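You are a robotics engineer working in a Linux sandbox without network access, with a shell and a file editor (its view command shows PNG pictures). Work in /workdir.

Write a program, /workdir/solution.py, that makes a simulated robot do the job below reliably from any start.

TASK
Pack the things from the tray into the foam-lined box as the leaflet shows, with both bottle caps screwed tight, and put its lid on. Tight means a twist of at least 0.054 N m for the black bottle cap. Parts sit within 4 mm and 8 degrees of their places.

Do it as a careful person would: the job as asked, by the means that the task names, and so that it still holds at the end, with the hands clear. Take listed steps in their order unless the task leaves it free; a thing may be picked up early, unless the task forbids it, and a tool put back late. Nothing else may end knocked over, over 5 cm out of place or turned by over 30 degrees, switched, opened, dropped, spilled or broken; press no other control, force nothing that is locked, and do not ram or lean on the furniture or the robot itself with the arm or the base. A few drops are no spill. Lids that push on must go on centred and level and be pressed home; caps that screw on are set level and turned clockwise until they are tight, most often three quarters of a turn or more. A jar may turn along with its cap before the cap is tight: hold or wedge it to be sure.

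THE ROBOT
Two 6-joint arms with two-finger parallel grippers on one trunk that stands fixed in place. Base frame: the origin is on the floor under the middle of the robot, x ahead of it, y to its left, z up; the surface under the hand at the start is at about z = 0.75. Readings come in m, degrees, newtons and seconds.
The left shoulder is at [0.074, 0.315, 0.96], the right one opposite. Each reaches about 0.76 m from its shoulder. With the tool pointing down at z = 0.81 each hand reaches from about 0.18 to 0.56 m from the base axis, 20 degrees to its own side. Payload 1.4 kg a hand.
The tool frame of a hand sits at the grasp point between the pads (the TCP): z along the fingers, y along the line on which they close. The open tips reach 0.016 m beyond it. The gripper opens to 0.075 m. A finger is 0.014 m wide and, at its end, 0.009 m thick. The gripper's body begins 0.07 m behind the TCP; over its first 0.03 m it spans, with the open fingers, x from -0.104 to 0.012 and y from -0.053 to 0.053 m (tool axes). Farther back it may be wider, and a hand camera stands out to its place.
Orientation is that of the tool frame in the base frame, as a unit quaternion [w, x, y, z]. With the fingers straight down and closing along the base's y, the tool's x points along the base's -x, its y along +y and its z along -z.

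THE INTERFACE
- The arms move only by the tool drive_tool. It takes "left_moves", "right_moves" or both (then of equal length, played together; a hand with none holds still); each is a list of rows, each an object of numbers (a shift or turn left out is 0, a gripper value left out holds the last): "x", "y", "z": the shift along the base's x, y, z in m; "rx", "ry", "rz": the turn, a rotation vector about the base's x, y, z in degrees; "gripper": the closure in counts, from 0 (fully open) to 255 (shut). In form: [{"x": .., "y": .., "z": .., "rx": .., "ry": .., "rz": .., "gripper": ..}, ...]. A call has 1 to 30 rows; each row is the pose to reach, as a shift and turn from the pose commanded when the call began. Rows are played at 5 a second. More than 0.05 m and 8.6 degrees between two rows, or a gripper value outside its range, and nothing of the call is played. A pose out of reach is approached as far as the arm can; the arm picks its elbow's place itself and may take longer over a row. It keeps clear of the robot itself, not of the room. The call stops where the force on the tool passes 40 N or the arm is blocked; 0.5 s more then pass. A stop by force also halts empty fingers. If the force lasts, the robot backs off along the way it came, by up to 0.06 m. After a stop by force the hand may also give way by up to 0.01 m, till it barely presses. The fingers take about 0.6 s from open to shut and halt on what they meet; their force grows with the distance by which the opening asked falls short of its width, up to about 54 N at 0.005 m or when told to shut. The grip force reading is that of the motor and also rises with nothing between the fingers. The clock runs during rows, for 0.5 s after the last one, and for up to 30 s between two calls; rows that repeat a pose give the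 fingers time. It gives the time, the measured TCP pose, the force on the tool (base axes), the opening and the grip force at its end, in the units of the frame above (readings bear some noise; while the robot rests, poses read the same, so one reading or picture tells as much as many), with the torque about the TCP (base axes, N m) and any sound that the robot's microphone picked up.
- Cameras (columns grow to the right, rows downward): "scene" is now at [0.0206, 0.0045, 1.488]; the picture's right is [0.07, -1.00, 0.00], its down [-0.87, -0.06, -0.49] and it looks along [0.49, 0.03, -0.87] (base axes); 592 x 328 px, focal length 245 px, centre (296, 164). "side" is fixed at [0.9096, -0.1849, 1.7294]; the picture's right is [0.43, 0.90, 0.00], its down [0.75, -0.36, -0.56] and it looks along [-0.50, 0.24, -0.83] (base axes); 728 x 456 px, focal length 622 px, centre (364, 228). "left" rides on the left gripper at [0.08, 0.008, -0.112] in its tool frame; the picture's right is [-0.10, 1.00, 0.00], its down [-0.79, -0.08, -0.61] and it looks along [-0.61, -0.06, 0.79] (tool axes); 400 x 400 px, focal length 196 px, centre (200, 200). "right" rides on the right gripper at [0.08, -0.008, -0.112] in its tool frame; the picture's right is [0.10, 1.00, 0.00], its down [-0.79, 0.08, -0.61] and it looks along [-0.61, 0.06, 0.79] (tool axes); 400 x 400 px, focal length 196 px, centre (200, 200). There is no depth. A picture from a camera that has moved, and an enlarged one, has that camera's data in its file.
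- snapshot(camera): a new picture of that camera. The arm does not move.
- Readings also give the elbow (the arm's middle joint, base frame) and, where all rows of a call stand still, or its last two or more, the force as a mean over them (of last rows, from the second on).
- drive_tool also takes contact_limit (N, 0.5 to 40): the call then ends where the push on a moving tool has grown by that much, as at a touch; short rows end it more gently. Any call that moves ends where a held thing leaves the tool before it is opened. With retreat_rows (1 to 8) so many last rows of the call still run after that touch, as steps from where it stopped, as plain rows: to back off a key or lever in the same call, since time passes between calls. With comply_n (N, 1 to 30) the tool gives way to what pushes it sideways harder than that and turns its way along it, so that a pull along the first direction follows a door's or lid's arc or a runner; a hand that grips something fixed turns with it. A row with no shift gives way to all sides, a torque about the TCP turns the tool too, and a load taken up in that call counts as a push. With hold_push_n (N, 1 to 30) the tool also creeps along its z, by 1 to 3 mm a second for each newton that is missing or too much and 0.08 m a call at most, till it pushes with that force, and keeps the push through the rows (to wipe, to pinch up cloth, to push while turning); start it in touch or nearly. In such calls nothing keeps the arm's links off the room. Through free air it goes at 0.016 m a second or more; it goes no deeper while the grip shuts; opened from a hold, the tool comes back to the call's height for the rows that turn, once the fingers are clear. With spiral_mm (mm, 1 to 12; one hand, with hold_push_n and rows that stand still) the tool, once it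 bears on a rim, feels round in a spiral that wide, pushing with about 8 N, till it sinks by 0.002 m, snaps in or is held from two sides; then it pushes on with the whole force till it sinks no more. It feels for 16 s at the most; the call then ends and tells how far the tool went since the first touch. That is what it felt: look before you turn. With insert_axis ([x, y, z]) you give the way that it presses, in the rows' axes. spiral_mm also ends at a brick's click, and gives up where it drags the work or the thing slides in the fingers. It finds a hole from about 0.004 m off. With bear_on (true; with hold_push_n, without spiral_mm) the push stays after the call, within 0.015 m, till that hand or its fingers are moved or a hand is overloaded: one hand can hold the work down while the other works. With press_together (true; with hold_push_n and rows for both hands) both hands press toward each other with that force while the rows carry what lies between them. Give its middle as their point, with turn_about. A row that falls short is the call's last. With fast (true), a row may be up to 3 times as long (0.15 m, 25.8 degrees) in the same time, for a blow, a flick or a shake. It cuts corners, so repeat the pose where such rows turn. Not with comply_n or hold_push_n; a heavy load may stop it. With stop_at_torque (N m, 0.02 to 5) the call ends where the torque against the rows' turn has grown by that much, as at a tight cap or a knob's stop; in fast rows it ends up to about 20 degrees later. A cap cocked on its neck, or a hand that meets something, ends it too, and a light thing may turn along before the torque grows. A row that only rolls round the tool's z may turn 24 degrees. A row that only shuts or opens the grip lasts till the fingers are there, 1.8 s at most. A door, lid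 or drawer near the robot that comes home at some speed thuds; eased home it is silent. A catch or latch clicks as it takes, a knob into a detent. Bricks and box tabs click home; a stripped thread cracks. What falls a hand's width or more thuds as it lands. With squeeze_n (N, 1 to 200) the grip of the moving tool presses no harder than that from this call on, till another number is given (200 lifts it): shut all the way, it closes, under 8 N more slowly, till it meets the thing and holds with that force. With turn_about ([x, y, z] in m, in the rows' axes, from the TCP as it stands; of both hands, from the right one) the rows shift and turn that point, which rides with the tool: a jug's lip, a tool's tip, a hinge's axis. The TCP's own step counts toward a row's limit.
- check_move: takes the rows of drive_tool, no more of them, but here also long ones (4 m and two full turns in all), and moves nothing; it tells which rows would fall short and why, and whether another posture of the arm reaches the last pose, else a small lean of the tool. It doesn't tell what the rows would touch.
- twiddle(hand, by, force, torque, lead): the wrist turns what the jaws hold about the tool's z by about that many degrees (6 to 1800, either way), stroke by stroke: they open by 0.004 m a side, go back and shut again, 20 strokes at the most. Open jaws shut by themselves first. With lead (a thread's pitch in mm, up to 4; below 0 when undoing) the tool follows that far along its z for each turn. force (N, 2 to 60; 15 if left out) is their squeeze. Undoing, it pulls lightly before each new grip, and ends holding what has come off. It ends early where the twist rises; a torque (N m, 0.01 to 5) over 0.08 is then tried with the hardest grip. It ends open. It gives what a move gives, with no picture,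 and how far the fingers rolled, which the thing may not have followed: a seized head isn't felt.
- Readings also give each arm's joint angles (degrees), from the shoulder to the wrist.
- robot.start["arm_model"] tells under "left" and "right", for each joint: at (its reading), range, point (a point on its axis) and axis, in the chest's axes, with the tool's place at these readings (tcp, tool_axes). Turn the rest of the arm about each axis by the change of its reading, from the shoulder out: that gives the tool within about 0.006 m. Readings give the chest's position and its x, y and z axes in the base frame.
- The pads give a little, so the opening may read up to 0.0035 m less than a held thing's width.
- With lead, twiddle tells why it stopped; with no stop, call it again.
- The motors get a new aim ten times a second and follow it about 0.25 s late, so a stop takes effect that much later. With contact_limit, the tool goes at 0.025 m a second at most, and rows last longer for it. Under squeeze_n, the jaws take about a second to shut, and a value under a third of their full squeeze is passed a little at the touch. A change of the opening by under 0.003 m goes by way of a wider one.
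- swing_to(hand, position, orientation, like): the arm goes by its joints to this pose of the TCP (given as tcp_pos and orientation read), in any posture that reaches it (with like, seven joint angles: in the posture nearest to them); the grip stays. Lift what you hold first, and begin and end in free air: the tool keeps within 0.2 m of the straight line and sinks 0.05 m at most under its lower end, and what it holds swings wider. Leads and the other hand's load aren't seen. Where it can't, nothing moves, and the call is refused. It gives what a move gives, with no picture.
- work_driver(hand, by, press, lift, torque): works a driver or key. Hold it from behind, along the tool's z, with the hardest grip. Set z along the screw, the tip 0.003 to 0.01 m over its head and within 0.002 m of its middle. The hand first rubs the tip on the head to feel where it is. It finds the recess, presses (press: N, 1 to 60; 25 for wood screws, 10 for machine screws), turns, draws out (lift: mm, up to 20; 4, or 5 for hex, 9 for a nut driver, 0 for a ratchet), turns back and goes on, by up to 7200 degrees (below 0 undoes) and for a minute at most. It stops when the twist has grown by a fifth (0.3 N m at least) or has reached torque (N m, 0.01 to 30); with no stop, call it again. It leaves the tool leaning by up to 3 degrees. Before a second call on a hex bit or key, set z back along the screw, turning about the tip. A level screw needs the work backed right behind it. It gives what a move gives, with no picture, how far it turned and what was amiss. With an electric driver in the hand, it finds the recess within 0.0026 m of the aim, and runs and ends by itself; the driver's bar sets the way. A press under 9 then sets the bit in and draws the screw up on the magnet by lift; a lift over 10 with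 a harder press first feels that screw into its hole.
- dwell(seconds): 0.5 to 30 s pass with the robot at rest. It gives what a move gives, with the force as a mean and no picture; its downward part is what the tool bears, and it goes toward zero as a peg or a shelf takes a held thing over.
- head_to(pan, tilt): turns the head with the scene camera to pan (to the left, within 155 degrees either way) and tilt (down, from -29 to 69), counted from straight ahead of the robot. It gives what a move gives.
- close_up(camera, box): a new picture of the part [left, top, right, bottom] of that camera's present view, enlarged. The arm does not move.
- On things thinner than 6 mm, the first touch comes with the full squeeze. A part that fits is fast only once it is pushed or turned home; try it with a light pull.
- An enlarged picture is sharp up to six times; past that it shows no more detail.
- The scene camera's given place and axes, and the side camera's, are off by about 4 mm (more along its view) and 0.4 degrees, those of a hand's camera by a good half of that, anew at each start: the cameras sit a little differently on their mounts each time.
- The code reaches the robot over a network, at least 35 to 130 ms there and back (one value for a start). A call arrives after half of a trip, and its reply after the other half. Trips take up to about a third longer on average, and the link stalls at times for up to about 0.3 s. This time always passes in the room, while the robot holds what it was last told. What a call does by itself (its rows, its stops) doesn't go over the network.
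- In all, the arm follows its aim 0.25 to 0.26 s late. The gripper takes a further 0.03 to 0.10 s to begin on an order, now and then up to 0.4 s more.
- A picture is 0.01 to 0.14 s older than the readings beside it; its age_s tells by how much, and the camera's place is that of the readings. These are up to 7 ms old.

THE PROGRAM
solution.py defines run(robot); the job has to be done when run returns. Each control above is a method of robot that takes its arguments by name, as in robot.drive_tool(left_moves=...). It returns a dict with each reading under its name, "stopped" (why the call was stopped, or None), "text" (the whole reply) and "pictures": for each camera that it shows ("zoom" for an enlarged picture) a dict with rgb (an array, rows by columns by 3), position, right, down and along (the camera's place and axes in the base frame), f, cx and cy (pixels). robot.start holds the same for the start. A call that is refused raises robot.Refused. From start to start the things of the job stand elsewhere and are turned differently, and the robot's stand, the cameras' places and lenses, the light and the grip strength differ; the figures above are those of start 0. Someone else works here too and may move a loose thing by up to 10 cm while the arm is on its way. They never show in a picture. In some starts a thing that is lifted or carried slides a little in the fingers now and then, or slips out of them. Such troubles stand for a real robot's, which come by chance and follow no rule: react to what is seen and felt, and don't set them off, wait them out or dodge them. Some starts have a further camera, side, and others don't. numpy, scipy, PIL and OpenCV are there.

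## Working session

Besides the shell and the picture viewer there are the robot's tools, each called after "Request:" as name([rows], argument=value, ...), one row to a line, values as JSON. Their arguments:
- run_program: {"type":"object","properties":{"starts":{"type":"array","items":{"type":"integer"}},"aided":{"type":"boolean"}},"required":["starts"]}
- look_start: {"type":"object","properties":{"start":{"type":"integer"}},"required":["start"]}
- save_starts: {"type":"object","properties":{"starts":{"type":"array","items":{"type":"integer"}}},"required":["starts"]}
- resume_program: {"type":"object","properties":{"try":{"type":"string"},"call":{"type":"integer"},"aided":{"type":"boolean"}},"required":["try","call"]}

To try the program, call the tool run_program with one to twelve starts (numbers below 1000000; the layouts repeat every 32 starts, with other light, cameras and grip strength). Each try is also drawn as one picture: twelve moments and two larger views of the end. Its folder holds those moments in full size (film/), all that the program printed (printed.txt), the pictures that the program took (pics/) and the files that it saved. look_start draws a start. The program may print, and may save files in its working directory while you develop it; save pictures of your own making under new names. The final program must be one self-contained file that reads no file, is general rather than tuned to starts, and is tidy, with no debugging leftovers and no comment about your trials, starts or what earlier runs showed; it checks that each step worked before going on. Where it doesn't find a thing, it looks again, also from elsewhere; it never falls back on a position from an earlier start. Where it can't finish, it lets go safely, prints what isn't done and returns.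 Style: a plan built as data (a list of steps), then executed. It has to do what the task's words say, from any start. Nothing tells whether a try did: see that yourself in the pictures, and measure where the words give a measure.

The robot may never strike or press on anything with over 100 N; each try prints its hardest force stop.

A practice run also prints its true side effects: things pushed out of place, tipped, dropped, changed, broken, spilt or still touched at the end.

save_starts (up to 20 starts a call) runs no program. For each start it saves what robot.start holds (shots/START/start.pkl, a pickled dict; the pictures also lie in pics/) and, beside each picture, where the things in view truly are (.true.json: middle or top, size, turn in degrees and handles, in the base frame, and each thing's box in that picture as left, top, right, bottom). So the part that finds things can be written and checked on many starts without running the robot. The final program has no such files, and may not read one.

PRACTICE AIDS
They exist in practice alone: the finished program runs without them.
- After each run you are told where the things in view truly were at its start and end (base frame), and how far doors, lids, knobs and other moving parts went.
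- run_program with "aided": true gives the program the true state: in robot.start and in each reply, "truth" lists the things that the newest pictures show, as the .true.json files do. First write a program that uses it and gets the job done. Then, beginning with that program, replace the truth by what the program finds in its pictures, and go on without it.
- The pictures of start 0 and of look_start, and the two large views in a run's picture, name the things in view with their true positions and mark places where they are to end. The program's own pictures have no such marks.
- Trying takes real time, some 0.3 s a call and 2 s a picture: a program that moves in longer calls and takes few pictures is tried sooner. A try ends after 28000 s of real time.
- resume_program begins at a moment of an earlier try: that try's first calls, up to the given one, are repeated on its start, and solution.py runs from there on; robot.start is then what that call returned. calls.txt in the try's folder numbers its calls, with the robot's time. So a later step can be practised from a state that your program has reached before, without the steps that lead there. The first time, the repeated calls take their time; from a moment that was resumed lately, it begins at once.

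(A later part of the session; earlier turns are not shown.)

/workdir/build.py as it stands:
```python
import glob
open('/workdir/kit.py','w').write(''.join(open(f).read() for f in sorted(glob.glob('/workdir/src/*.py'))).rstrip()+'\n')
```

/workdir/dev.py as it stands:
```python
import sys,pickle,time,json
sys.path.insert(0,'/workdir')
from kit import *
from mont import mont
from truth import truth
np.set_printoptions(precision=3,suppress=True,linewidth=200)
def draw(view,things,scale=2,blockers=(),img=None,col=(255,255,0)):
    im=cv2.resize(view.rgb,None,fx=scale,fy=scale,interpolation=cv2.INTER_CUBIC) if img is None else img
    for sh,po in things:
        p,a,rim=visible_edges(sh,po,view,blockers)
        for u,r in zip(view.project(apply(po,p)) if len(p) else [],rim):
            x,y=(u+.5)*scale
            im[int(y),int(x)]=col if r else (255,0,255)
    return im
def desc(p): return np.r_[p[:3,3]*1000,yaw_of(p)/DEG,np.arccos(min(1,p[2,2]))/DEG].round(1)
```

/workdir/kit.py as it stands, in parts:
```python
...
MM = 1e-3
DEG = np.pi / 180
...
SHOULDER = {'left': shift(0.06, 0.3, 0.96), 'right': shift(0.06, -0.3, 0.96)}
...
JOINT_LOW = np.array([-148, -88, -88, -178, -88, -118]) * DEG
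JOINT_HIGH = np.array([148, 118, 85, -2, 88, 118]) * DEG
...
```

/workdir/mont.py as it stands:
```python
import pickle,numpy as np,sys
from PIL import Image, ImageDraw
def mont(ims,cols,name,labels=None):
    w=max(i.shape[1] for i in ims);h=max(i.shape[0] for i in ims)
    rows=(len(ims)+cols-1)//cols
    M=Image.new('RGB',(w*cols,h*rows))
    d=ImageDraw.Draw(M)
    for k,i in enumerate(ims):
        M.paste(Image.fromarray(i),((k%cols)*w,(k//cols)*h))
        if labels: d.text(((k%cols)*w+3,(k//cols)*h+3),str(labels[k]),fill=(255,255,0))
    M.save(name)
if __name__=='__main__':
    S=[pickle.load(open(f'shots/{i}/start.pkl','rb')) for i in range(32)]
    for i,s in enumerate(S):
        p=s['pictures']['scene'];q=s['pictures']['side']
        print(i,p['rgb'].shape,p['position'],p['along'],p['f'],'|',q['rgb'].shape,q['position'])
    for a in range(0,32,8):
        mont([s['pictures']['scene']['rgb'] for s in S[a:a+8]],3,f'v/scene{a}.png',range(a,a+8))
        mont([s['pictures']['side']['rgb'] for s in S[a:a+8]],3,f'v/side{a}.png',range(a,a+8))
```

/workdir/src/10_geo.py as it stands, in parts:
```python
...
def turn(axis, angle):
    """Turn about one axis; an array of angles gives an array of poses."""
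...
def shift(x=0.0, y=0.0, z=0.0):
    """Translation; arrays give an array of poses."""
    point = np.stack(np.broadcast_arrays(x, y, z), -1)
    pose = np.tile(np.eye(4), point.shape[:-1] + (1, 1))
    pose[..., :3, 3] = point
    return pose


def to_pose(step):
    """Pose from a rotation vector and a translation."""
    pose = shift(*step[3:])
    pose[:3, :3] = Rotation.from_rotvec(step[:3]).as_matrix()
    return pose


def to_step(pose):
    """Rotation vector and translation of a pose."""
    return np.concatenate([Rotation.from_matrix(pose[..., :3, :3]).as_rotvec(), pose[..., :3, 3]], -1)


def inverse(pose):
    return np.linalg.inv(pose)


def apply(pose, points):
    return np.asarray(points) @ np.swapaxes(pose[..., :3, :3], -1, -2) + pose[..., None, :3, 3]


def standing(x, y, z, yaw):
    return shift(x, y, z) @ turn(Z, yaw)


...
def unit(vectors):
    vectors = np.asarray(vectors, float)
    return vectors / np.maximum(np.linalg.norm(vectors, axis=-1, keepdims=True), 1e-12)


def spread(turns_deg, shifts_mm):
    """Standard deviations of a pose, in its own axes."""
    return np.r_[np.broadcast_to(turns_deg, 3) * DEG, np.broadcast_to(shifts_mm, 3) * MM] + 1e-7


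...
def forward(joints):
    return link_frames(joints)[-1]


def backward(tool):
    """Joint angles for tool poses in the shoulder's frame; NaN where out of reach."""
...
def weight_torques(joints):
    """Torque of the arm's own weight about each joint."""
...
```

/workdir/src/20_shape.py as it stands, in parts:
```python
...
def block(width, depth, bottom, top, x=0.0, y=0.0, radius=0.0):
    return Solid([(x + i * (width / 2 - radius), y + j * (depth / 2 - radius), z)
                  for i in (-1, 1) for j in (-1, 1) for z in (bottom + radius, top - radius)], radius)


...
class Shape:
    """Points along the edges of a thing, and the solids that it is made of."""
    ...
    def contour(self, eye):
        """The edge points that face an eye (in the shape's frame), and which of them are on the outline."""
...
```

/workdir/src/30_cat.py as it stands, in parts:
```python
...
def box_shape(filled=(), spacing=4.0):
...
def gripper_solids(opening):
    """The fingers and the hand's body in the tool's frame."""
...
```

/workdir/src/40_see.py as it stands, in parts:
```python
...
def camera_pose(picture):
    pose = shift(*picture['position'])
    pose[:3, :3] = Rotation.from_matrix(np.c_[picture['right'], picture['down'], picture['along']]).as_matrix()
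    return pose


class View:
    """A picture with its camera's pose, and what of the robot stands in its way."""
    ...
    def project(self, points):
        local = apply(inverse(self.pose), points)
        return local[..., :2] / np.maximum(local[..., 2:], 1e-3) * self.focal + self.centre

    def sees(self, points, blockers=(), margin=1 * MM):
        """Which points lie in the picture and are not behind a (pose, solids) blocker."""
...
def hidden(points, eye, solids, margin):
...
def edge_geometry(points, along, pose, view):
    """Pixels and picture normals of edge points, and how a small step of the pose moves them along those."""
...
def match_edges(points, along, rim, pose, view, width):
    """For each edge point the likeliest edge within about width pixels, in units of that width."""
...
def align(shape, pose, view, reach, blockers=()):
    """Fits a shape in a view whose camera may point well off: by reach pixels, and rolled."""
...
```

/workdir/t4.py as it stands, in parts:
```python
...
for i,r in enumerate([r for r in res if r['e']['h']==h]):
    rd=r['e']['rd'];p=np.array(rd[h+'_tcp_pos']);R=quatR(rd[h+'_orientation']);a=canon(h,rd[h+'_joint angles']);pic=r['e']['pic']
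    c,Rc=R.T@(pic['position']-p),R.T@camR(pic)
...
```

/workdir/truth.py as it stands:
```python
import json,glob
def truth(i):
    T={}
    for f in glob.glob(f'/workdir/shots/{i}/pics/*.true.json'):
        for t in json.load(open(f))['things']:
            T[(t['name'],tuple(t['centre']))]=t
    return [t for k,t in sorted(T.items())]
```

```bash
cd /workdir && cat > src/50_arm.py <<'EOF'
# ---------------------------------------------------------------- the arms

OFFSET, BASE, MOUNT, SAG, PLAY = slice(0, 6), slice(6, 12), slice(12, 18), slice(18, 24), slice(24, 30)
USUAL_ERRORS = np.r_[np.zeros(18), np.array([0, 0.06, 0.1, 0.6, 0.9, 0, -0.12, -0.04, -0.04, -0.04, -0.04, -0.1]) * DEG]
ERROR_SIGMA = np.r_[np.array([1.5, 1.5, 1.5, 4, 4, 4]) * DEG, spread(0.7, 12), spread(0.3, 3),
                    np.array([0.01, 0.05, 0.1, 0.4, 0.5, 0.3, 0.06, 0.04, 0.04, 0.05, 0.05, 0.1]) * DEG]
PICTURE_SIGMA = spread(0.08, 0.4)


class ArmModel:
    """Where the tool and its camera truly are at given joint readings."""

    def __init__(self, side, mount):
        self.shoulder, self.mount = SHOULDER[side], mount
        self.errors = USUAL_ERRORS.copy()
        self.covariance = np.diag(ERROR_SIGMA ** 2)
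        self.sightings = []

    def tool(self, joints, heading=0.0, errors=None):
        errors = self.errors if errors is None else errors
        true = joints + errors[OFFSET] + errors[SAG] * weight_torques(joints) + errors[PLAY] * heading
        return self.shoulder @ to_pose(errors[BASE]) @ forward(true)

    def camera_in_tool(self, errors=None):
        return self.mount @ to_pose((self.errors if errors is None else errors)[MOUNT])

    def joints(self, tool):
        """The readings at which the tool is truly at these poses."""
        joints = backward(inverse(self.shoulder @ to_pose(self.errors[BASE])) @ tool) - self.errors[OFFSET]
        return joints - self.errors[SAG] * weight_torques(joints)

    def leeway(self, tool):
        """The angle by which the joints stay inside their limits; negative where a pose can't be reached."""
        joints = self.joints(tool)
        true = joints + self.errors[OFFSET]
        room = np.minimum(np.minimum(joints, true) - JOINT_LOW, JOINT_HIGH - np.maximum(joints, true))
        straight = np.minimum(joints, true)[..., 2] + 72 * DEG
        return np.nan_to_num(np.minimum(room.min(-1), straight), nan=-1.0)

    def learn(self, joints, heading, camera, found, landmark):
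        """Takes in a fit of a landmark, seen by a camera that was thought to be at the given pose."""
        seen = inverse(camera) @ found.pose
        back = inverse(seen)
        lever = np.block([[back[:3, :3], np.zeros((3, 3))], [np.cross(back[:3, 3], back[:3, :3].T).T, back[:3, :3]]])
        noise = lever * PICTURE_SIGMA ** 2 @ lever.T + inverse(found.information + np.diag(spread(20, 100) ** -2))
        self.sightings.append((joints, heading, seen, np.linalg.cholesky(inverse(noise)).T, landmark))

    def solve(self):
        """Fits the errors to all sightings and gives each one's misfit, in standard deviations."""
        joints, headings, seen, weights, landmarks = map(np.array, zip(*self.sightings))

        def misfit(errors):
            camera = self.tool(joints, headings, errors) @ self.camera_in_tool(errors)
            return (weights @ to_step(inverse(camera @ seen) @ landmarks)[..., None])[..., 0]

        for step in range(6):
            residual = misfit(self.errors)
            slopes = np.stack([(misfit(self.errors + 1e-6 * e) - residual) / 1e-6 for e in np.eye(30)], -1)
            size = np.sqrt((residual ** 2).mean(1))
            trust = np.repeat(1 / (1 + (size / max(2, 2 * np.median(size))) ** 2) ** 2, 6)
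            slopes = slopes.reshape(-1, 30)
            self.covariance = inverse(slopes.T * trust @ slopes + np.diag(ERROR_SIGMA ** -2))
            pull = slopes.T * trust @ residual.ravel() + (self.errors - USUAL_ERRORS) / ERROR_SIGMA ** 2
            self.errors = self.errors - self.covariance @ pull
        return size


def read_pose(reply, side):
    w, x, y, z = reply[side + '_orientation']
    pose = shift(*reply[side + '_tcp_pos'])
    pose[:3, :3] = Rotation.from_quat([x, y, z, w]).as_matrix()
    return pose


def read_joints(reply, side):
    joints = backward(inverse(SHOULDER[side]) @ read_pose(reply, side))
    if np.isnan(joints).any():
        q, sign = reply[side + '_joint angles'], 1 if side == 'left' else -1
        joints = np.array([-sign * q[0], q[1], q[3] - 90, q[4] - 90, sign * (q[5] - 90), sign * q[6]]) * DEG
    return joints


EOF
python build.py && cat > t6.py <<'EOF'
from dev import *
log,mot,T=pickle.load(open('runs/008_start12/log.pkl','rb'))
b=T[0];Bp=standing(*b['centre'][:2],.75,b['yaw']*DEG);B=box_shape()
L=[e for e in log if e['h']=='left']
e=L[0];M=ArmModel('left',inverse(read_pose(e['rd'],'left'))@camera_pose(e['pic']));print(M.mount)
prev=None;hd=np.zeros(6)
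for e in L:
    a=read_joints(e['rd'],'left')
    if prev is not None: hd=np.where(abs(a-prev)>.3*DEG,np.sign(a-prev),hd)
    prev=a;e['a']=a;e['hd']=hd
def view(e):
    t=M.tool(e['a'],e['hd']);return View(e['pic'],t@M.camera_in_tool(),[(t,gripper_solids(e['rd']['left_opening']))])
for e in L:
    if e['tag']!='box':continue
    v=view(e);t0=time.time();f=align(B,Bp,v,45);M.learn(e['a'],e['hd'],v.pose,f,Bp);s=M.solve()
    print('%.1f %.2f'%(time.time()-t0,f.support),f.count,desc(inverse(Bp)@f.pose),s.round(1))
print(M.errors/np.r_[[DEG]*9,[MM]*3,[DEG]*3,[MM]*3,[DEG]*12]);print(np.sqrt(np.diag(M.covariance))/np.r_[[DEG]*9,[MM]*3,[DEG]*3,[MM]*3,[DEG]*12])
V=[view(e) for e in L]
pickle.dump((V,T,Bp),open('v008.pkl','wb'))
ims=[]
for v in V[:27:3]:
    ims.append(draw(v,[(B,Bp)]+[(Shape([block(t['size'][0]*1e3,t['size'][1]*1e3,0,t['size'][2]*1e3)]),standing(*t['centre'][:2],t['foot_top_z'][0],t['yaw']*DEG)) for t in T[1:]])[:520])
mont(ims[:6],2,'v/a.png',range(9))
EOF
python t6.py
```

```text
[[-0.097 -0.788 -0.608  0.079]
 [ 0.995 -0.077 -0.059  0.008]
 [-0.    -0.611  0.792 -0.112]
 [ 0.     0.     0.     1.   ]]
0.8 0.82 791 [-6.7  8.2 -3.3 -1.5  2.3] [0.]
0.4 0.85 687 [ 1.1 -2.8  2.4  0.   0.2] [0.2 0.2]
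0.4 0.81 985 [-0.3  0.8 -0.4 -0.1  0.1] [0.2 0.2 0.1]
0.4 0.82 697 [1.  0.4 0.3 0.2 0.3] [0.2 0.4 0.2 0.5]
0.5 0.82 975 [ 0.  -2.2  0.4 -0.4  0.2] [0.3 0.3 0.4 0.6 0.8]
0.4 0.82 905 [-0.4  1.  -0.4 -0.   0.4] [0.2 0.3 0.5 0.7 0.9 0.6]
0.4 0.81 816 [-2.6 -1.4  1.3 -0.1  0.6] [0.3 0.3 0.5 0.9 1.3 0.7 0.6]
0.5 0.81 995 [-0.4 -0.   0.3 -0.   0.2] [0.4 0.3 0.5 0.9 1.3 0.7 0.5 0.5]
0.4 0.86 908 [ 0.1  0.2 -0.   0.1  0.3] [0.4 0.4 0.4 0.9 1.5 0.8 0.4 0.5 0.4]
0.4 0.83 692 [-0.5 -0.7 -0.6 -0.1  0.3] [0.4 0.4 0.4 1.  1.6 0.7 0.4 0.5 0.5 0.7]
[ 0.323  0.262 -0.545 -1.099 -1.919  1.826  0.023 -0.788  0.07  -4.366  4.223  0.069 -0.199  0.012  0.086 -3.362 -3.189  0.264  0.     0.051  0.1    0.407  0.886  0.001 -0.123 -0.027 -0.023 -0.048
 -0.063 -0.078]
[0.645 0.579 0.517 0.299 0.127 0.323 0.226 0.196 0.635 1.079 1.064 2.385 0.082 0.186 0.235 0.721 0.958 1.123 0.01  0.024 0.091 0.217 0.449 0.3   0.033 0.028 0.028 0.031 0.039 0.046]
```

View /workdir/v/a.png

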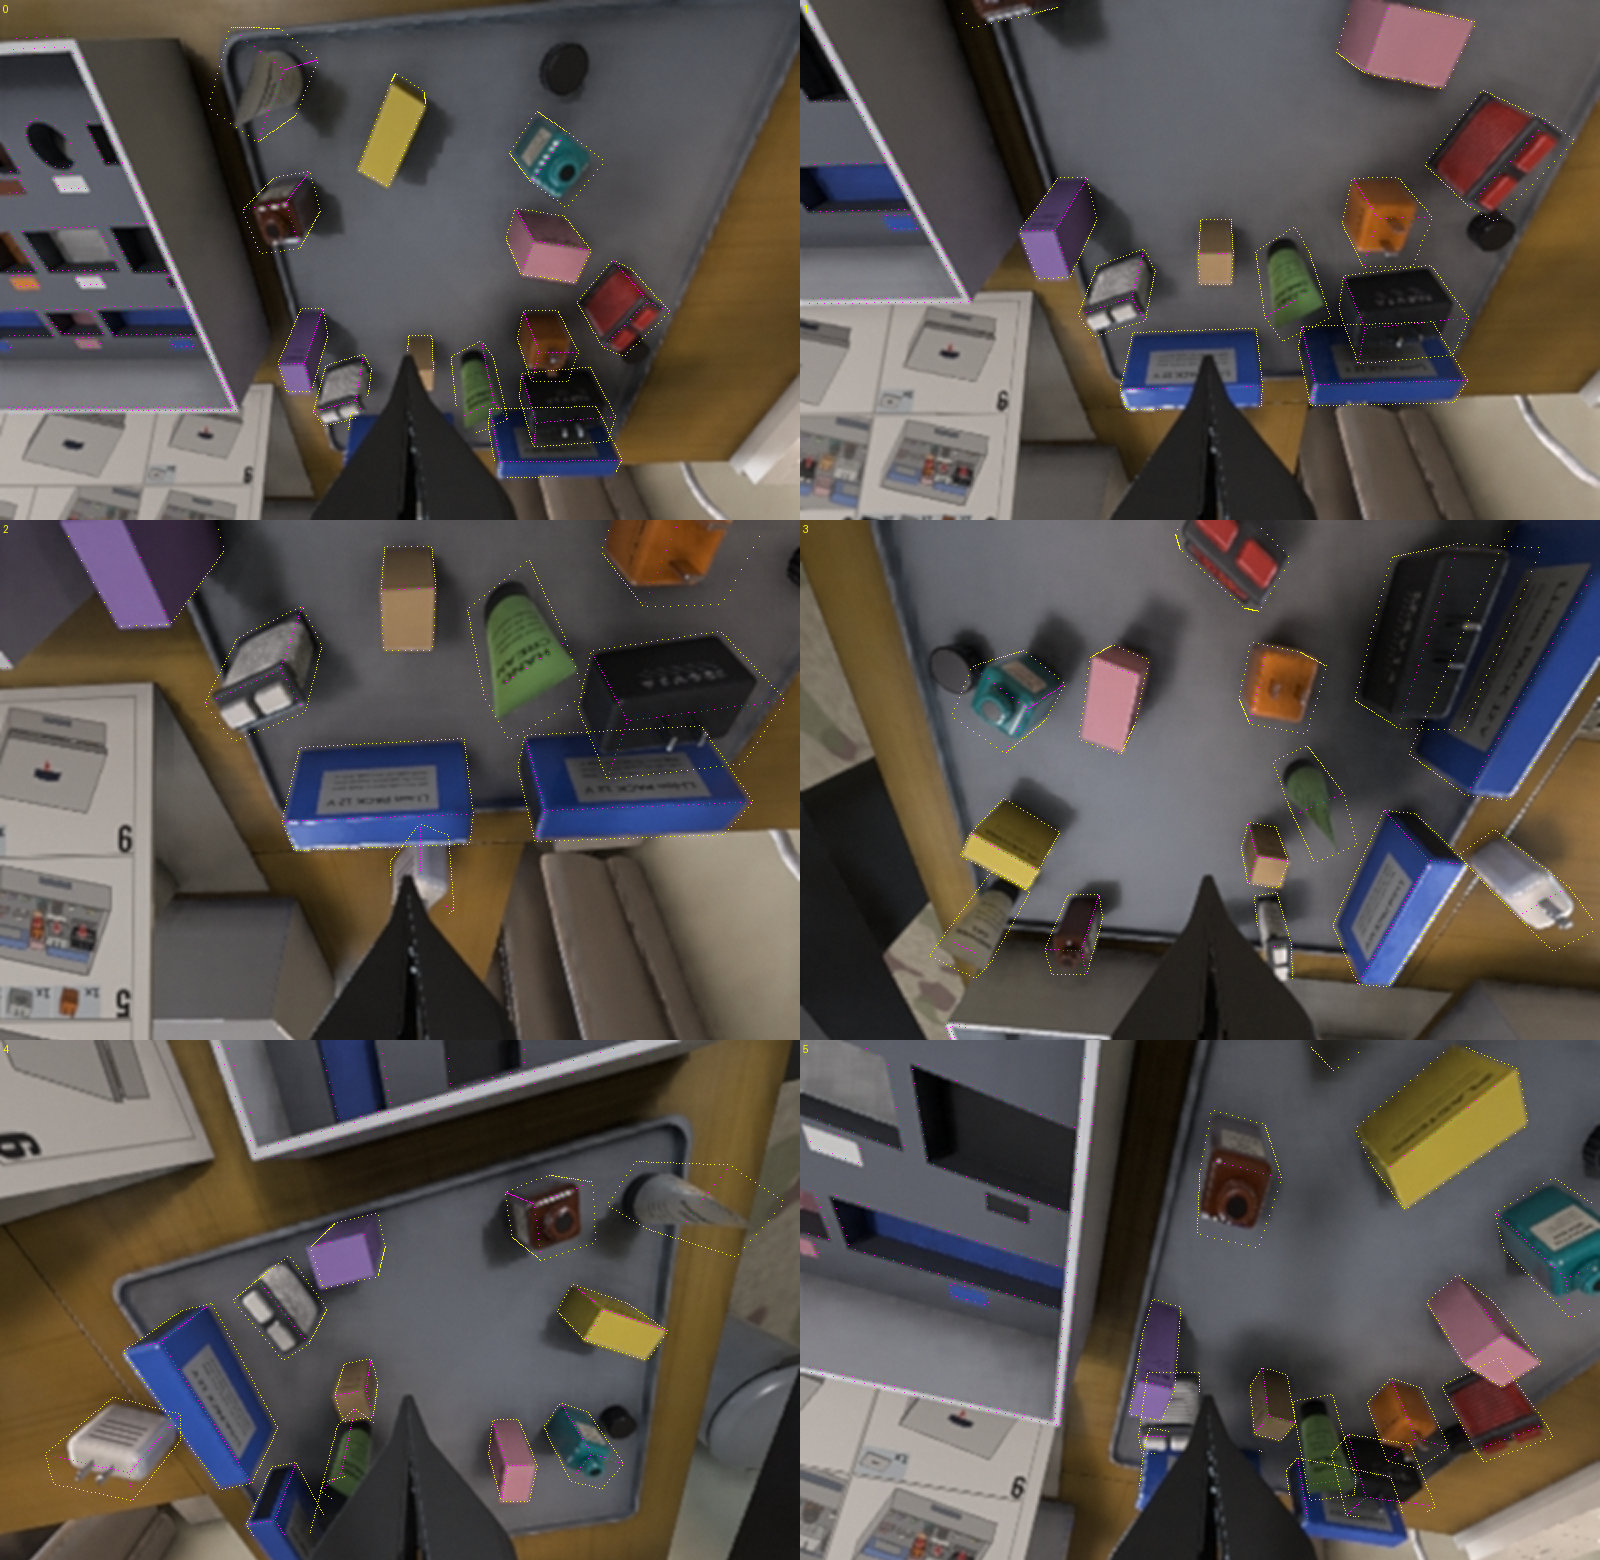

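```bash
cd /workdir && cat >> dev.py <<'EOF'
def rectv(v,o,ex,ey,w,h,res,grid=None):
    i,j=np.meshgrid(np.arange(w)-w/2+.5,np.arange(h)-h/2+.5)
    P=np.array(o)+i[...,None]*res*np.array(ex)+j[...,None]*res*np.array(ey)
    uv=v.project(P).astype(np.float32);im=cv2.remap(v.rgb,uv[...,0],uv[...,1],cv2.INTER_CUBIC)
    if grid:
        g=grid/res
        for a in np.arange(-int(w/2/g),int(w/2/g)+1):
            for b in np.arange(-int(h/2/g),int(h/2/g)+1):
                x,y=int(w/2+a*g),int(h/2+b*g)
                im[max(y-1,0):y+1,max(x-1,0):x+1]=(255,0,0) if a==0 or b==0 else (0,255,255)
    return im
def tri(obs):
    A=0;b=0;R=[]
    for v,u in obs:
        d=v.pose[:3,:3]@unit(np.r_[(np.array(u)-v.centre)/v.focal,1]);P=np.eye(3)-np.outer(d,d);A=A+P;b=b+P@v.pose[:3,3];R.append((P,v.pose[:3,3]))
    x=np.linalg.solve(A,b);return x,[round(np.linalg.norm(P@(x-c))*1e3,1) for P,c in R]
def shapefit(make,x0,views,sig,blockers=(),widths=(4,3,2,1.5,1,1,.7,.7),rimonly=False):
    x=np.array(x0,float);sig=np.array(sig,float)
    for w in widths:
        sh,po=make(x);per=[make(x+1e-3*e) for e in np.eye(len(x))];J=[];r=[];W=[]
        for v in views:
            eye=(inverse(po)@v.pose)[:3,3];P,idx,rim=sh.contour(eye);idx=idx[v.sees(apply(po,P[idx]),blockers)]
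            if rimonly: idx=idx[rim[idx]]
            if len(idx): idx=idx[~hidden(P[idx],eye,sh.solids,-.3*MM)]
            if len(idx)<3: continue
            px,n,_=edge_geometry(P[idx],sh.along[idx],po,v)
            sc=v.focal/np.linalg.norm(eye)/1000;wp=max(.6,w*sc*.4)
            _,o,s=match_edges(P[idx],sh.along[idx],rim[idx],po,v,wp)
            cols=[]
            for s2,p2 in per:
                Q=s2.contour((inverse(p2)@v.pose)[:3,3])[0]
                j=np.argmin(((P[idx][:,None]-Q[None])**2).sum(2)+1e-6*(1-abs(sh.along[idx]@s2.along.T)),1)
                cols.append(np.clip(((v.project(apply(p2,Q[j]))-px)*n).sum(1)/1e-3/wp,-200,200))
            J.append(np.array(cols).T);r.append(o);W.append(s)
        J,r,W=map(np.concatenate,(J,r,W));d=0*x
        for _ in range(3):
            ww=W/(1+(r-J@d)**2)**2;H=J.T*ww@J+np.diag(sig**-2);d=np.linalg.solve(H,J.T*ww@r-(x-x0)/sig**2)
        x=x+d
    return x,np.sqrt(np.diag(inverse(H))),ww.mean()
EOF
cat > t7.py <<'EOF'
from dev import *
V,T,Bp=pickle.load(open('v008.pkl','rb'))
ims=[rectv(V[i],(.39,.2,.76),(0,-1,0),(-1,0,0),520,520,.0008,.02) for i in (0,9,12)]
mont(ims,3,'v/a.png')
mont([cv2.resize(v.rgb,None,fx=.8,fy=.8) for v in V[27:]],5,'v/b.png',range(27,37))
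EOF
python t7.py
```

```text
(no output)
```

View /workdir/v/a.png

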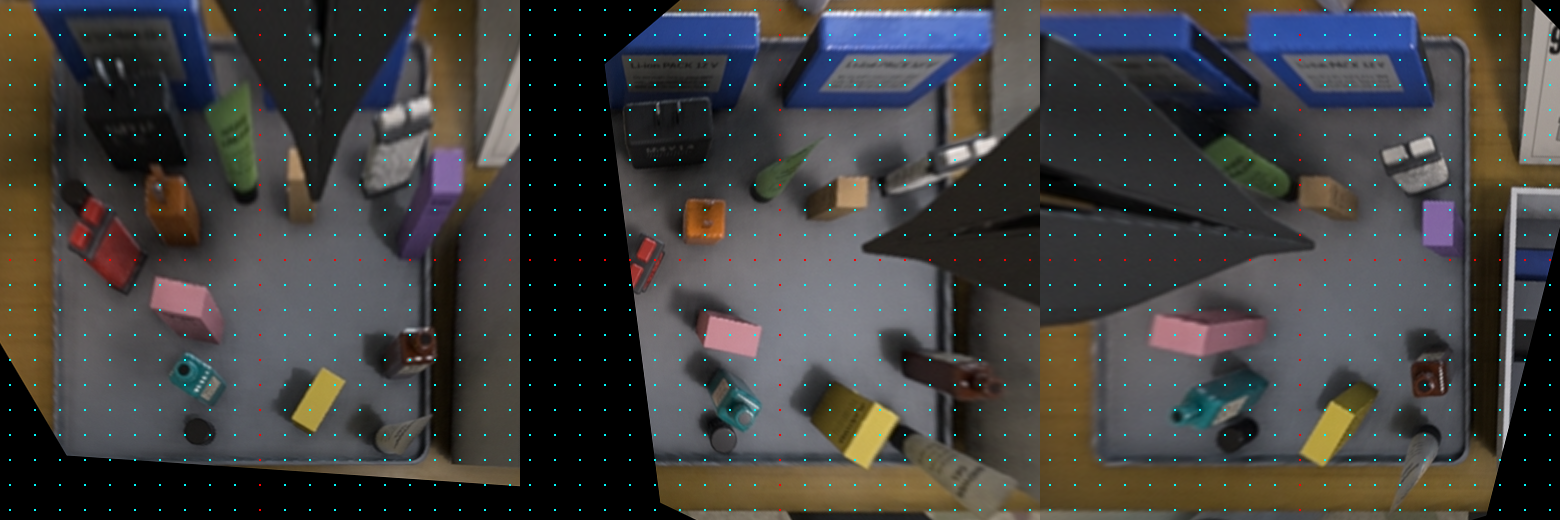

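View /workdir/v/b.png

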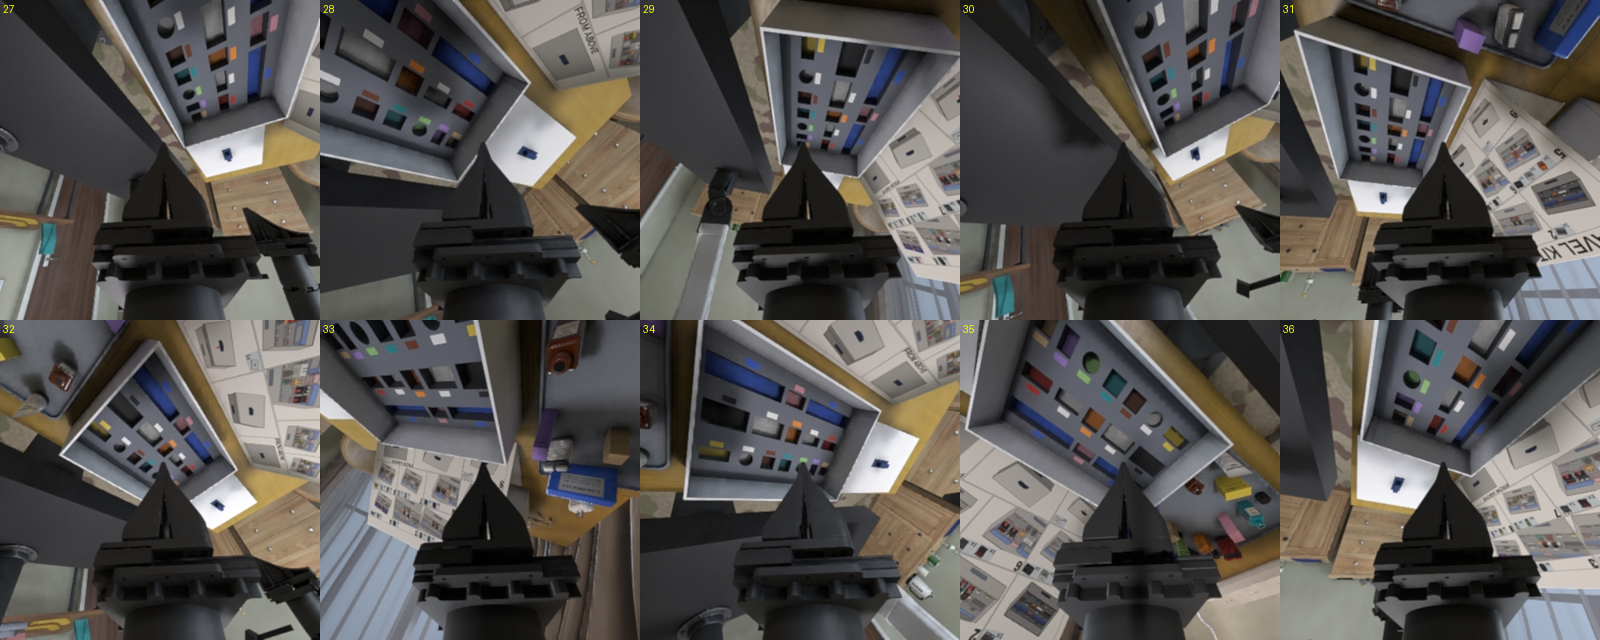

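```bash
cd /workdir && cat > t7.py <<'EOF'
from dev import *
V,T,Bp=pickle.load(open('v008.pkl','rb'))
print(tri([(V[3],(145,345)),(V[6],(77,365)),(V[0],(117,386))]))
def leaf(x):
    return Shape([block(x[0],1,0,x[1])],spacing=8),standing(x[2]/1e3,x[3]/1e3,.75,(-90+x[5])*DEG)@turn(X,-x[4]*DEG)
p,_=tri([(V[3],(145,345)),(V[6],(77,365)),(V[0],(117,386))])
h=np.hypot(p[0]-.467,p[2]-.75);a=np.arctan2(p[0]-.467,p[2]-.75)/DEG;print(h,a)
ims=[]
s=pickle.load(open('shots/12/start.pkl','rb'))
for v in [V[3],V[33],V[35],View(s['pictures']['side'])]:
    ims.append(rectv(v,np.array([.467,-.15,.75])+.15*np.array([np.sin(a*DEG),0,np.cos(a*DEG)]),(0,-1,0),(-np.sin(a*DEG),0,-np.cos(a*DEG)),400,360,.0012,.03))
def lid(x):
    return Shape([block(x[0],x[1],0,x[2])],spacing=6),standing(x[3]/1e3,x[4]/1e3,.75,x[5]*DEG)
for i in (28,32,34,31): ims.append(rectv(V[i],(.32,-.42,.77),(0,-1,0),(-1,0,0),400,360,.001,.02))
mont(ims,4,'v/a.png')
EOF
python t7.py
```

```text
(array([0.491, 0.096, 1.006]), [np.float64(21.6), np.float64(9.5), np.float64(27.8)])
0.25744855129754235 5.338232373528406
```

View /workdir/v/a.png

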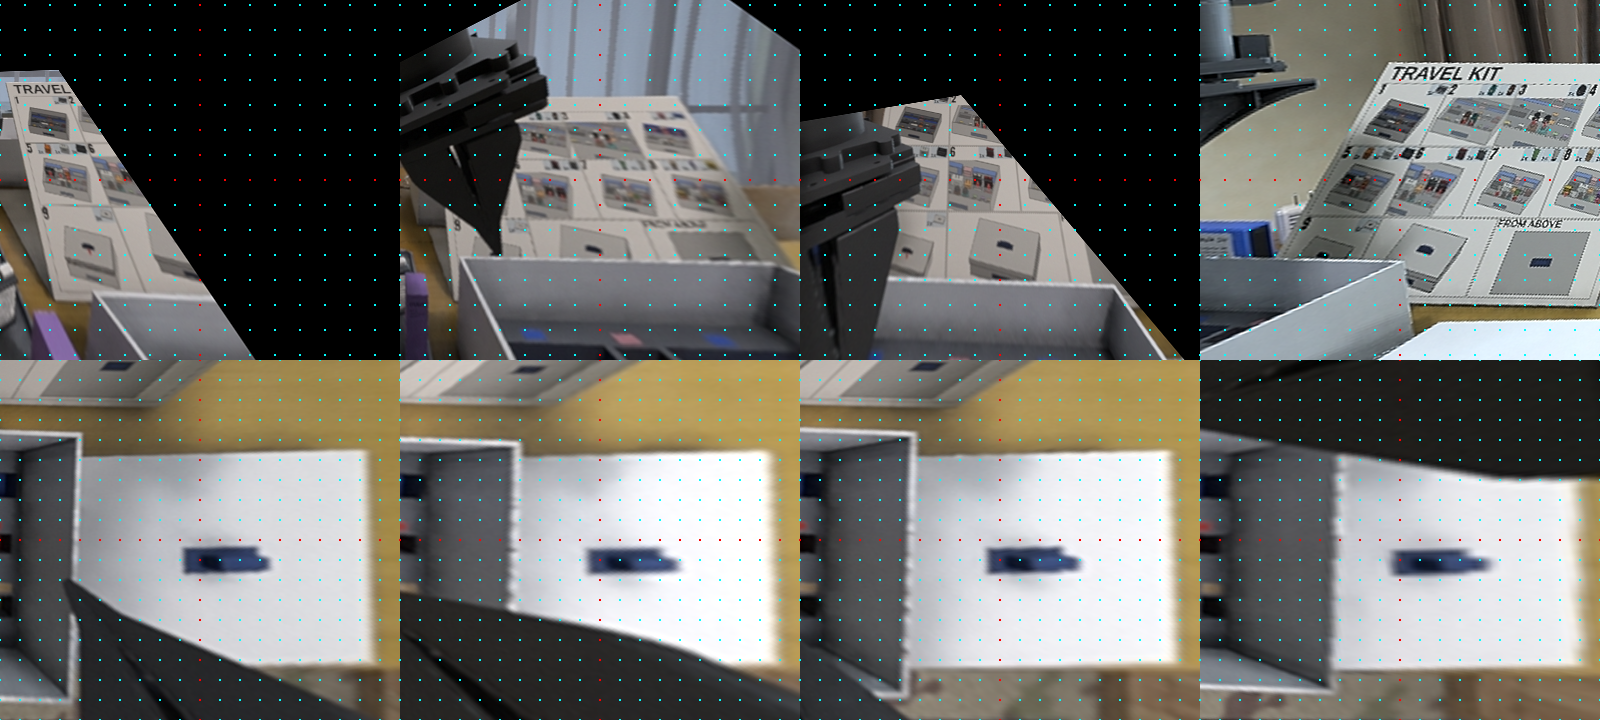

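```bash
cd /workdir && cat > t7.py <<'EOF'
from dev import *
V,T,Bp=pickle.load(open('v008.pkl','rb'))
ims=[]
s=pickle.load(open('shots/12/start.pkl','rb'))
for a in (20,):
  for v in [V[3],V[33],V[28],View(s['pictures']['side'])]:
    ims.append(rectv(v,np.array([.467,-.15,.75])+.15*np.array([np.sin(a*DEG),0,np.cos(a*DEG)]),(0,-1,0),(-np.sin(a*DEG),0,-np.cos(a*DEG)),400,360,.0012,.03))
mont(ims,4,'v/a.png')
EOF
python t7.py
```

```text
(no output)
```

View /workdir/v/a.png

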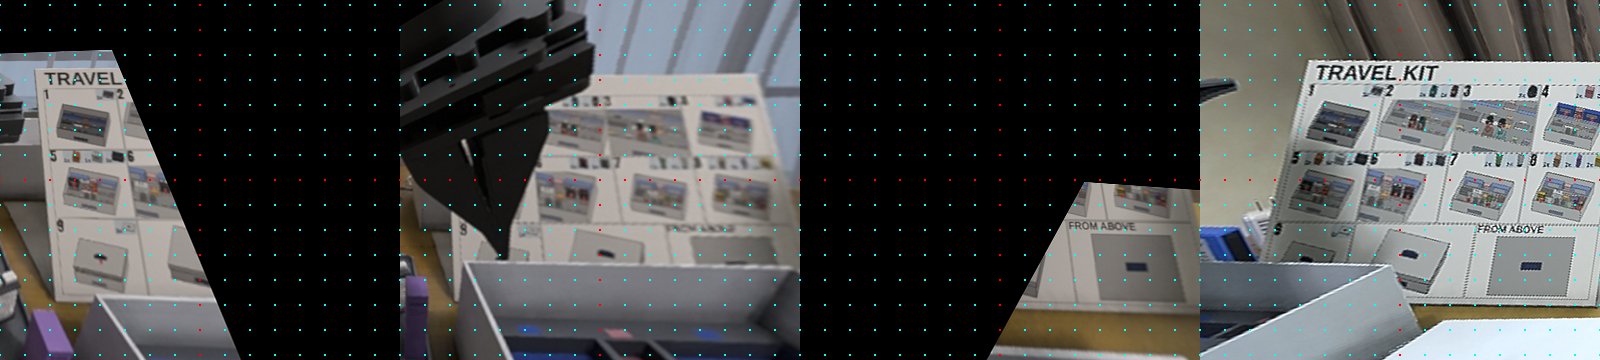

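```bash
cd /workdir && cat > t7.py <<'EOF'
from dev import *
V,T,Bp=pickle.load(open('v008.pkl','rb'))
B=box_shape();bl=[(Bp,B.solids)]
def leaf(x):
    return Shape([block(x[0],2,0,x[1])],spacing=8),standing(x[2]/1e3,x[3]/1e3,.75,(-90+x[5])*DEG)@turn(X,-x[4]*DEG)
best=None
for a in (28,32,36,40):
  x,sd,q=shapefit(leaf,[420,310,458,-186,a,0],V[::3]+V[27:],[20,20,10,10,5,2],bl,widths=(30,30,20,20,12,8,5,3,2,1))
  print(x,sd,q)
  if best is None or q>best[0]: best=(q,x)
ims=[draw(V[i],[leaf(best[1])],1,bl) for i in (3,6,33,35)]
def lid(x):
    return Shape([block(x[0],x[1],0,x[2])],spacing=6),standing(x[3]/1e3,x[4]/1e3,.75,(x[5]-90)*DEG)
print(shapefit(lid,[290,210,25,298,-440,0],V[27:],[10,10,10,10,10,3],bl,widths=(20,12,8,5,3,2,1)))
mont(ims,4,'v/a.png')
EOF
python t7.py
```

```text
[ 425.521  307.491  463.896 -188.529   29.362   -1.126] [0.392 0.371 0.081 0.207 0.064 0.038] 0.49211957647352966
[ 425.533  307.504  463.893 -188.536   29.366   -1.126] [0.392 0.372 0.081 0.207 0.064 0.038] 0.4919404440298708
[ 425.628  276.048  463.904 -188.571   29.362   -1.12 ] [0.399 0.348 0.081 0.215 0.077 0.038] 0.4579267695453228
[ 427.835  310.236  463.77  -191.828   39.006   -1.166] [0.62  0.555 0.08  0.331 0.118 0.039] 0.29415909513737387
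(array([ 287.352,  205.457,   30.803,  302.303, -425.91 ,    1.369]), array([0.587, 0.22 , 0.28 , 0.076, 0.473, 0.055]), np.float64(0.7320692663544421))
```

View /workdir/v/a.png

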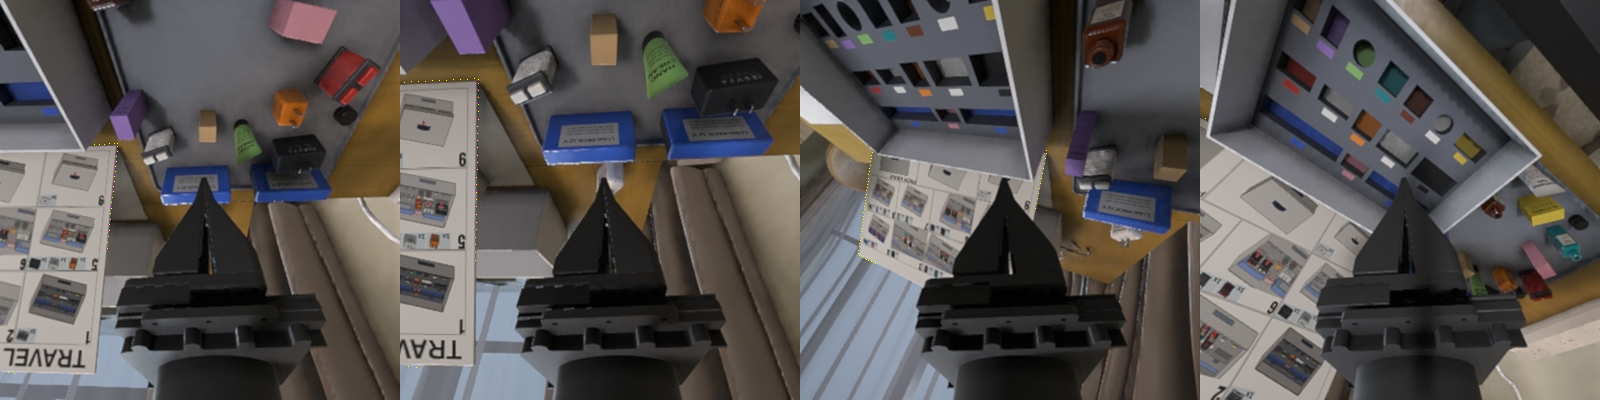

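```bash
cd /workdir && cat > t7.py <<'EOF'
from dev import *
log,mot,T=pickle.load(open('runs/008_start12/log.pkl','rb'))
a0=mot[23][2]
for tag,t,a,ar,p,R,f,tq in mot[3:]:
    P=np.eye(4);P[:3,:3]=R;P[:3,3]=p;j=backward(inverse(SHOULDER['right'])@P)
    print(tag,round(t,1),round((a-a0)[0]/DEG,2),((j-a)/DEG).round(2),((p-(SHOULDER['right']@forward(a))[:3,3])*1e3).round(1))
print(log[0]['rd']['text'])
EOF
python t7.py
```

```text
tri 6.1 1.0 [-0.35 -0.31  0.37 -0.28 -0.15 -0.34] [ 0.6 -2.2  0.1]
tri 6.9 1.25 [-0.32 -0.31  0.24 -0.05 -0.21 -0.23] [ 0.5 -2.3  0.6]
tri 7.7 1.5 [-0.28  0.03 -0.06  0.05 -0.15 -0.03] [ 1.1 -1.4  0.2]
tri 8.4 1.25 [-0.05  0.18 -0.18  0.13 -0.12  0.16] [ 0.7 -0.3 -0.1]
tri 9.2 1.0 [-0.11  0.18 -0.13  0.1   0.15  0.39] [ 0.4 -0.1 -0.4]
tri 10.0 0.75 [ 0.11  0.26 -0.26  0.25  0.07  0.02] [-0.3  0.7 -0.2]
tri 10.8 0.5 [ 0.29  0.12 -0.09  0.22  0.12  0.17] [-1.3  1.1 -0.2]
tri 11.6 0.25 [0.14 0.1  0.   0.04 0.17 0.01] [-0.9  0.8 -0.5]
tri 12.3 0.0 [ 0.15  0.17 -0.02 -0.    0.33  0.25] [-0.9  1.3 -0.9]
tri 13.1 -0.25 [ 0.11  0.19 -0.12  0.19  0.36  0.07] [-1.2  1.1 -0.6]
tri 13.9 -0.5 [ 0.29  0.15 -0.07  0.26  0.17  0.22] [-1.6  1.  -0.4]
tri 14.7 -0.75 [ 0.29  0.2  -0.16  0.19  0.11  0.08] [-1.   1.4 -0.3]
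tri 15.4 -1.0 [ 0.16  0.26 -0.3   0.39  0.26  0.06] [-1.   1.1 -0.1]
tri 16.2 -1.25 [0.23 0.07 0.11 0.04 0.08 0.17] [-1.3  0.6 -0.8]
tri 17.0 -1.5 [ 0.13  0.2  -0.03  0.28  0.22  0.13] [-1.6  0.3 -0.8]
tri 17.8 -1.25 [ 0.03 -0.    0.14  0.2   0.07 -0.28] [-1.7 -0.7 -0.5]
tri 18.6 -1.0 [-0.03 -0.2   0.19 -0.02 -0.17 -0.23] [-0.4 -1.   0.3]
tri 19.4 -0.75 [-0.13 -0.19  0.13  0.14 -0.22 -0.31] [-0.4 -1.7  0.6]
tri 20.1 -0.5 [-0.26 -0.11 -0.02  0.12 -0.03 -0.36] [ 0.3 -1.3  0.7]
tri 20.9 -0.25 [-0.22 -0.31  0.18 -0.11 -0.16 -0.17] [ 0.6 -1.3  0.8]
tri 21.7 0.0 [-0.09 -0.17  0.2  -0.17 -0.22 -0.32] [ 0.2 -1.   0.1]
rest 23.5 0.0 [-0.02 -0.08  0.11 -0.05 -0.23 -0.3 ] [ 0.  -0.8  0.1]
rest 25.2 0.0 [-0.03 -0.06  0.09 -0.04 -0.23 -0.29] [ 0.1 -0.8  0.1]
rest 27.0 0.0 [-0.02 -0.05  0.07 -0.04 -0.23 -0.31] [ 0.1 -0.7  0.1]
step 27.8 1.0 [-0.21 -0.3   0.27 -0.21 -0.27 -0.49] [ 0.5 -1.7  0.5]
step 28.6 0.0 [ 0.23  0.29 -0.16  0.22  0.08  0.09] [-1.   0.9 -0.7]
step 29.4 -1.0 [ 0.07  0.21 -0.27  0.18  0.17  0.15] [0.1 1.  0. ]
step 30.1 0.0 [-0.31 -0.39  0.23 -0.07 -0.09 -0.01] [ 0.6 -1.8  1. ]
step 30.9 3.0 [-0.15 -0.28  0.26 -0.2  -0.27 -0.59] [ 0.3 -1.4  0.4]
step 31.7 0.0 [ 0.21  0.51 -0.55  0.52  0.18  0.44] [-0.3  1.5 -0.2]
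step 32.5 -3.0 [ 0.28  0.07 -0.27  0.4   0.16  0.28] [-0.8  1.5  0.7]
step 33.2 0.0 [-0.2  -0.57  0.46 -0.04 -0.33 -0.12] [-0.3 -2.7  1.1]
t: 34.2
left_tcp_pos: [0.2637, 0.4633, 0.9791]
left_orientation: [0.001, -0.002, 1.0, 0.007]
left_ft_force: [0.5, 0.1, -0.4]
left_mean force: [-0.29, 0.02, -0.29]
left_ft_torque: [0.01, 0.01, -0.03]
left_opening: 0.0748
left_finger_force: 0.0
left_joint angles: [-33.1, 4.8, 0.0, 99.8, 74.9, 90.6, -32.9]
left_elbow: [0.0964, 0.324, 1.2226]
right_tcp_pos: [0.2978, -0.1503, 0.8804]
right_orientation: [0.0, -0.705, 0.709, -0.003]
right_ft_force: [0.6, -0.3, 1.0]
right_mean force: [-0.7, -0.8, -0.11]
right_ft_torque: [-0.02, -0.02, 0.01]
right_opening: 0.075
right_finger_force: 0.1
right_joint angles: [39.3, 11.8, 0.0, 114.7, 53.4, 90.3, -50.4]
right_elbow: [0.1155, -0.2531, 1.2196]
right joints allow a turn about the tool's z of: [180.0, -60.0]
chest position: [0.0, 0.0001, 0.9601]
chest axes: [[1.0, 0.0, 0.0], [0.0, 1.0, 0.0], [0.0, 0.0, 1.0]]
```

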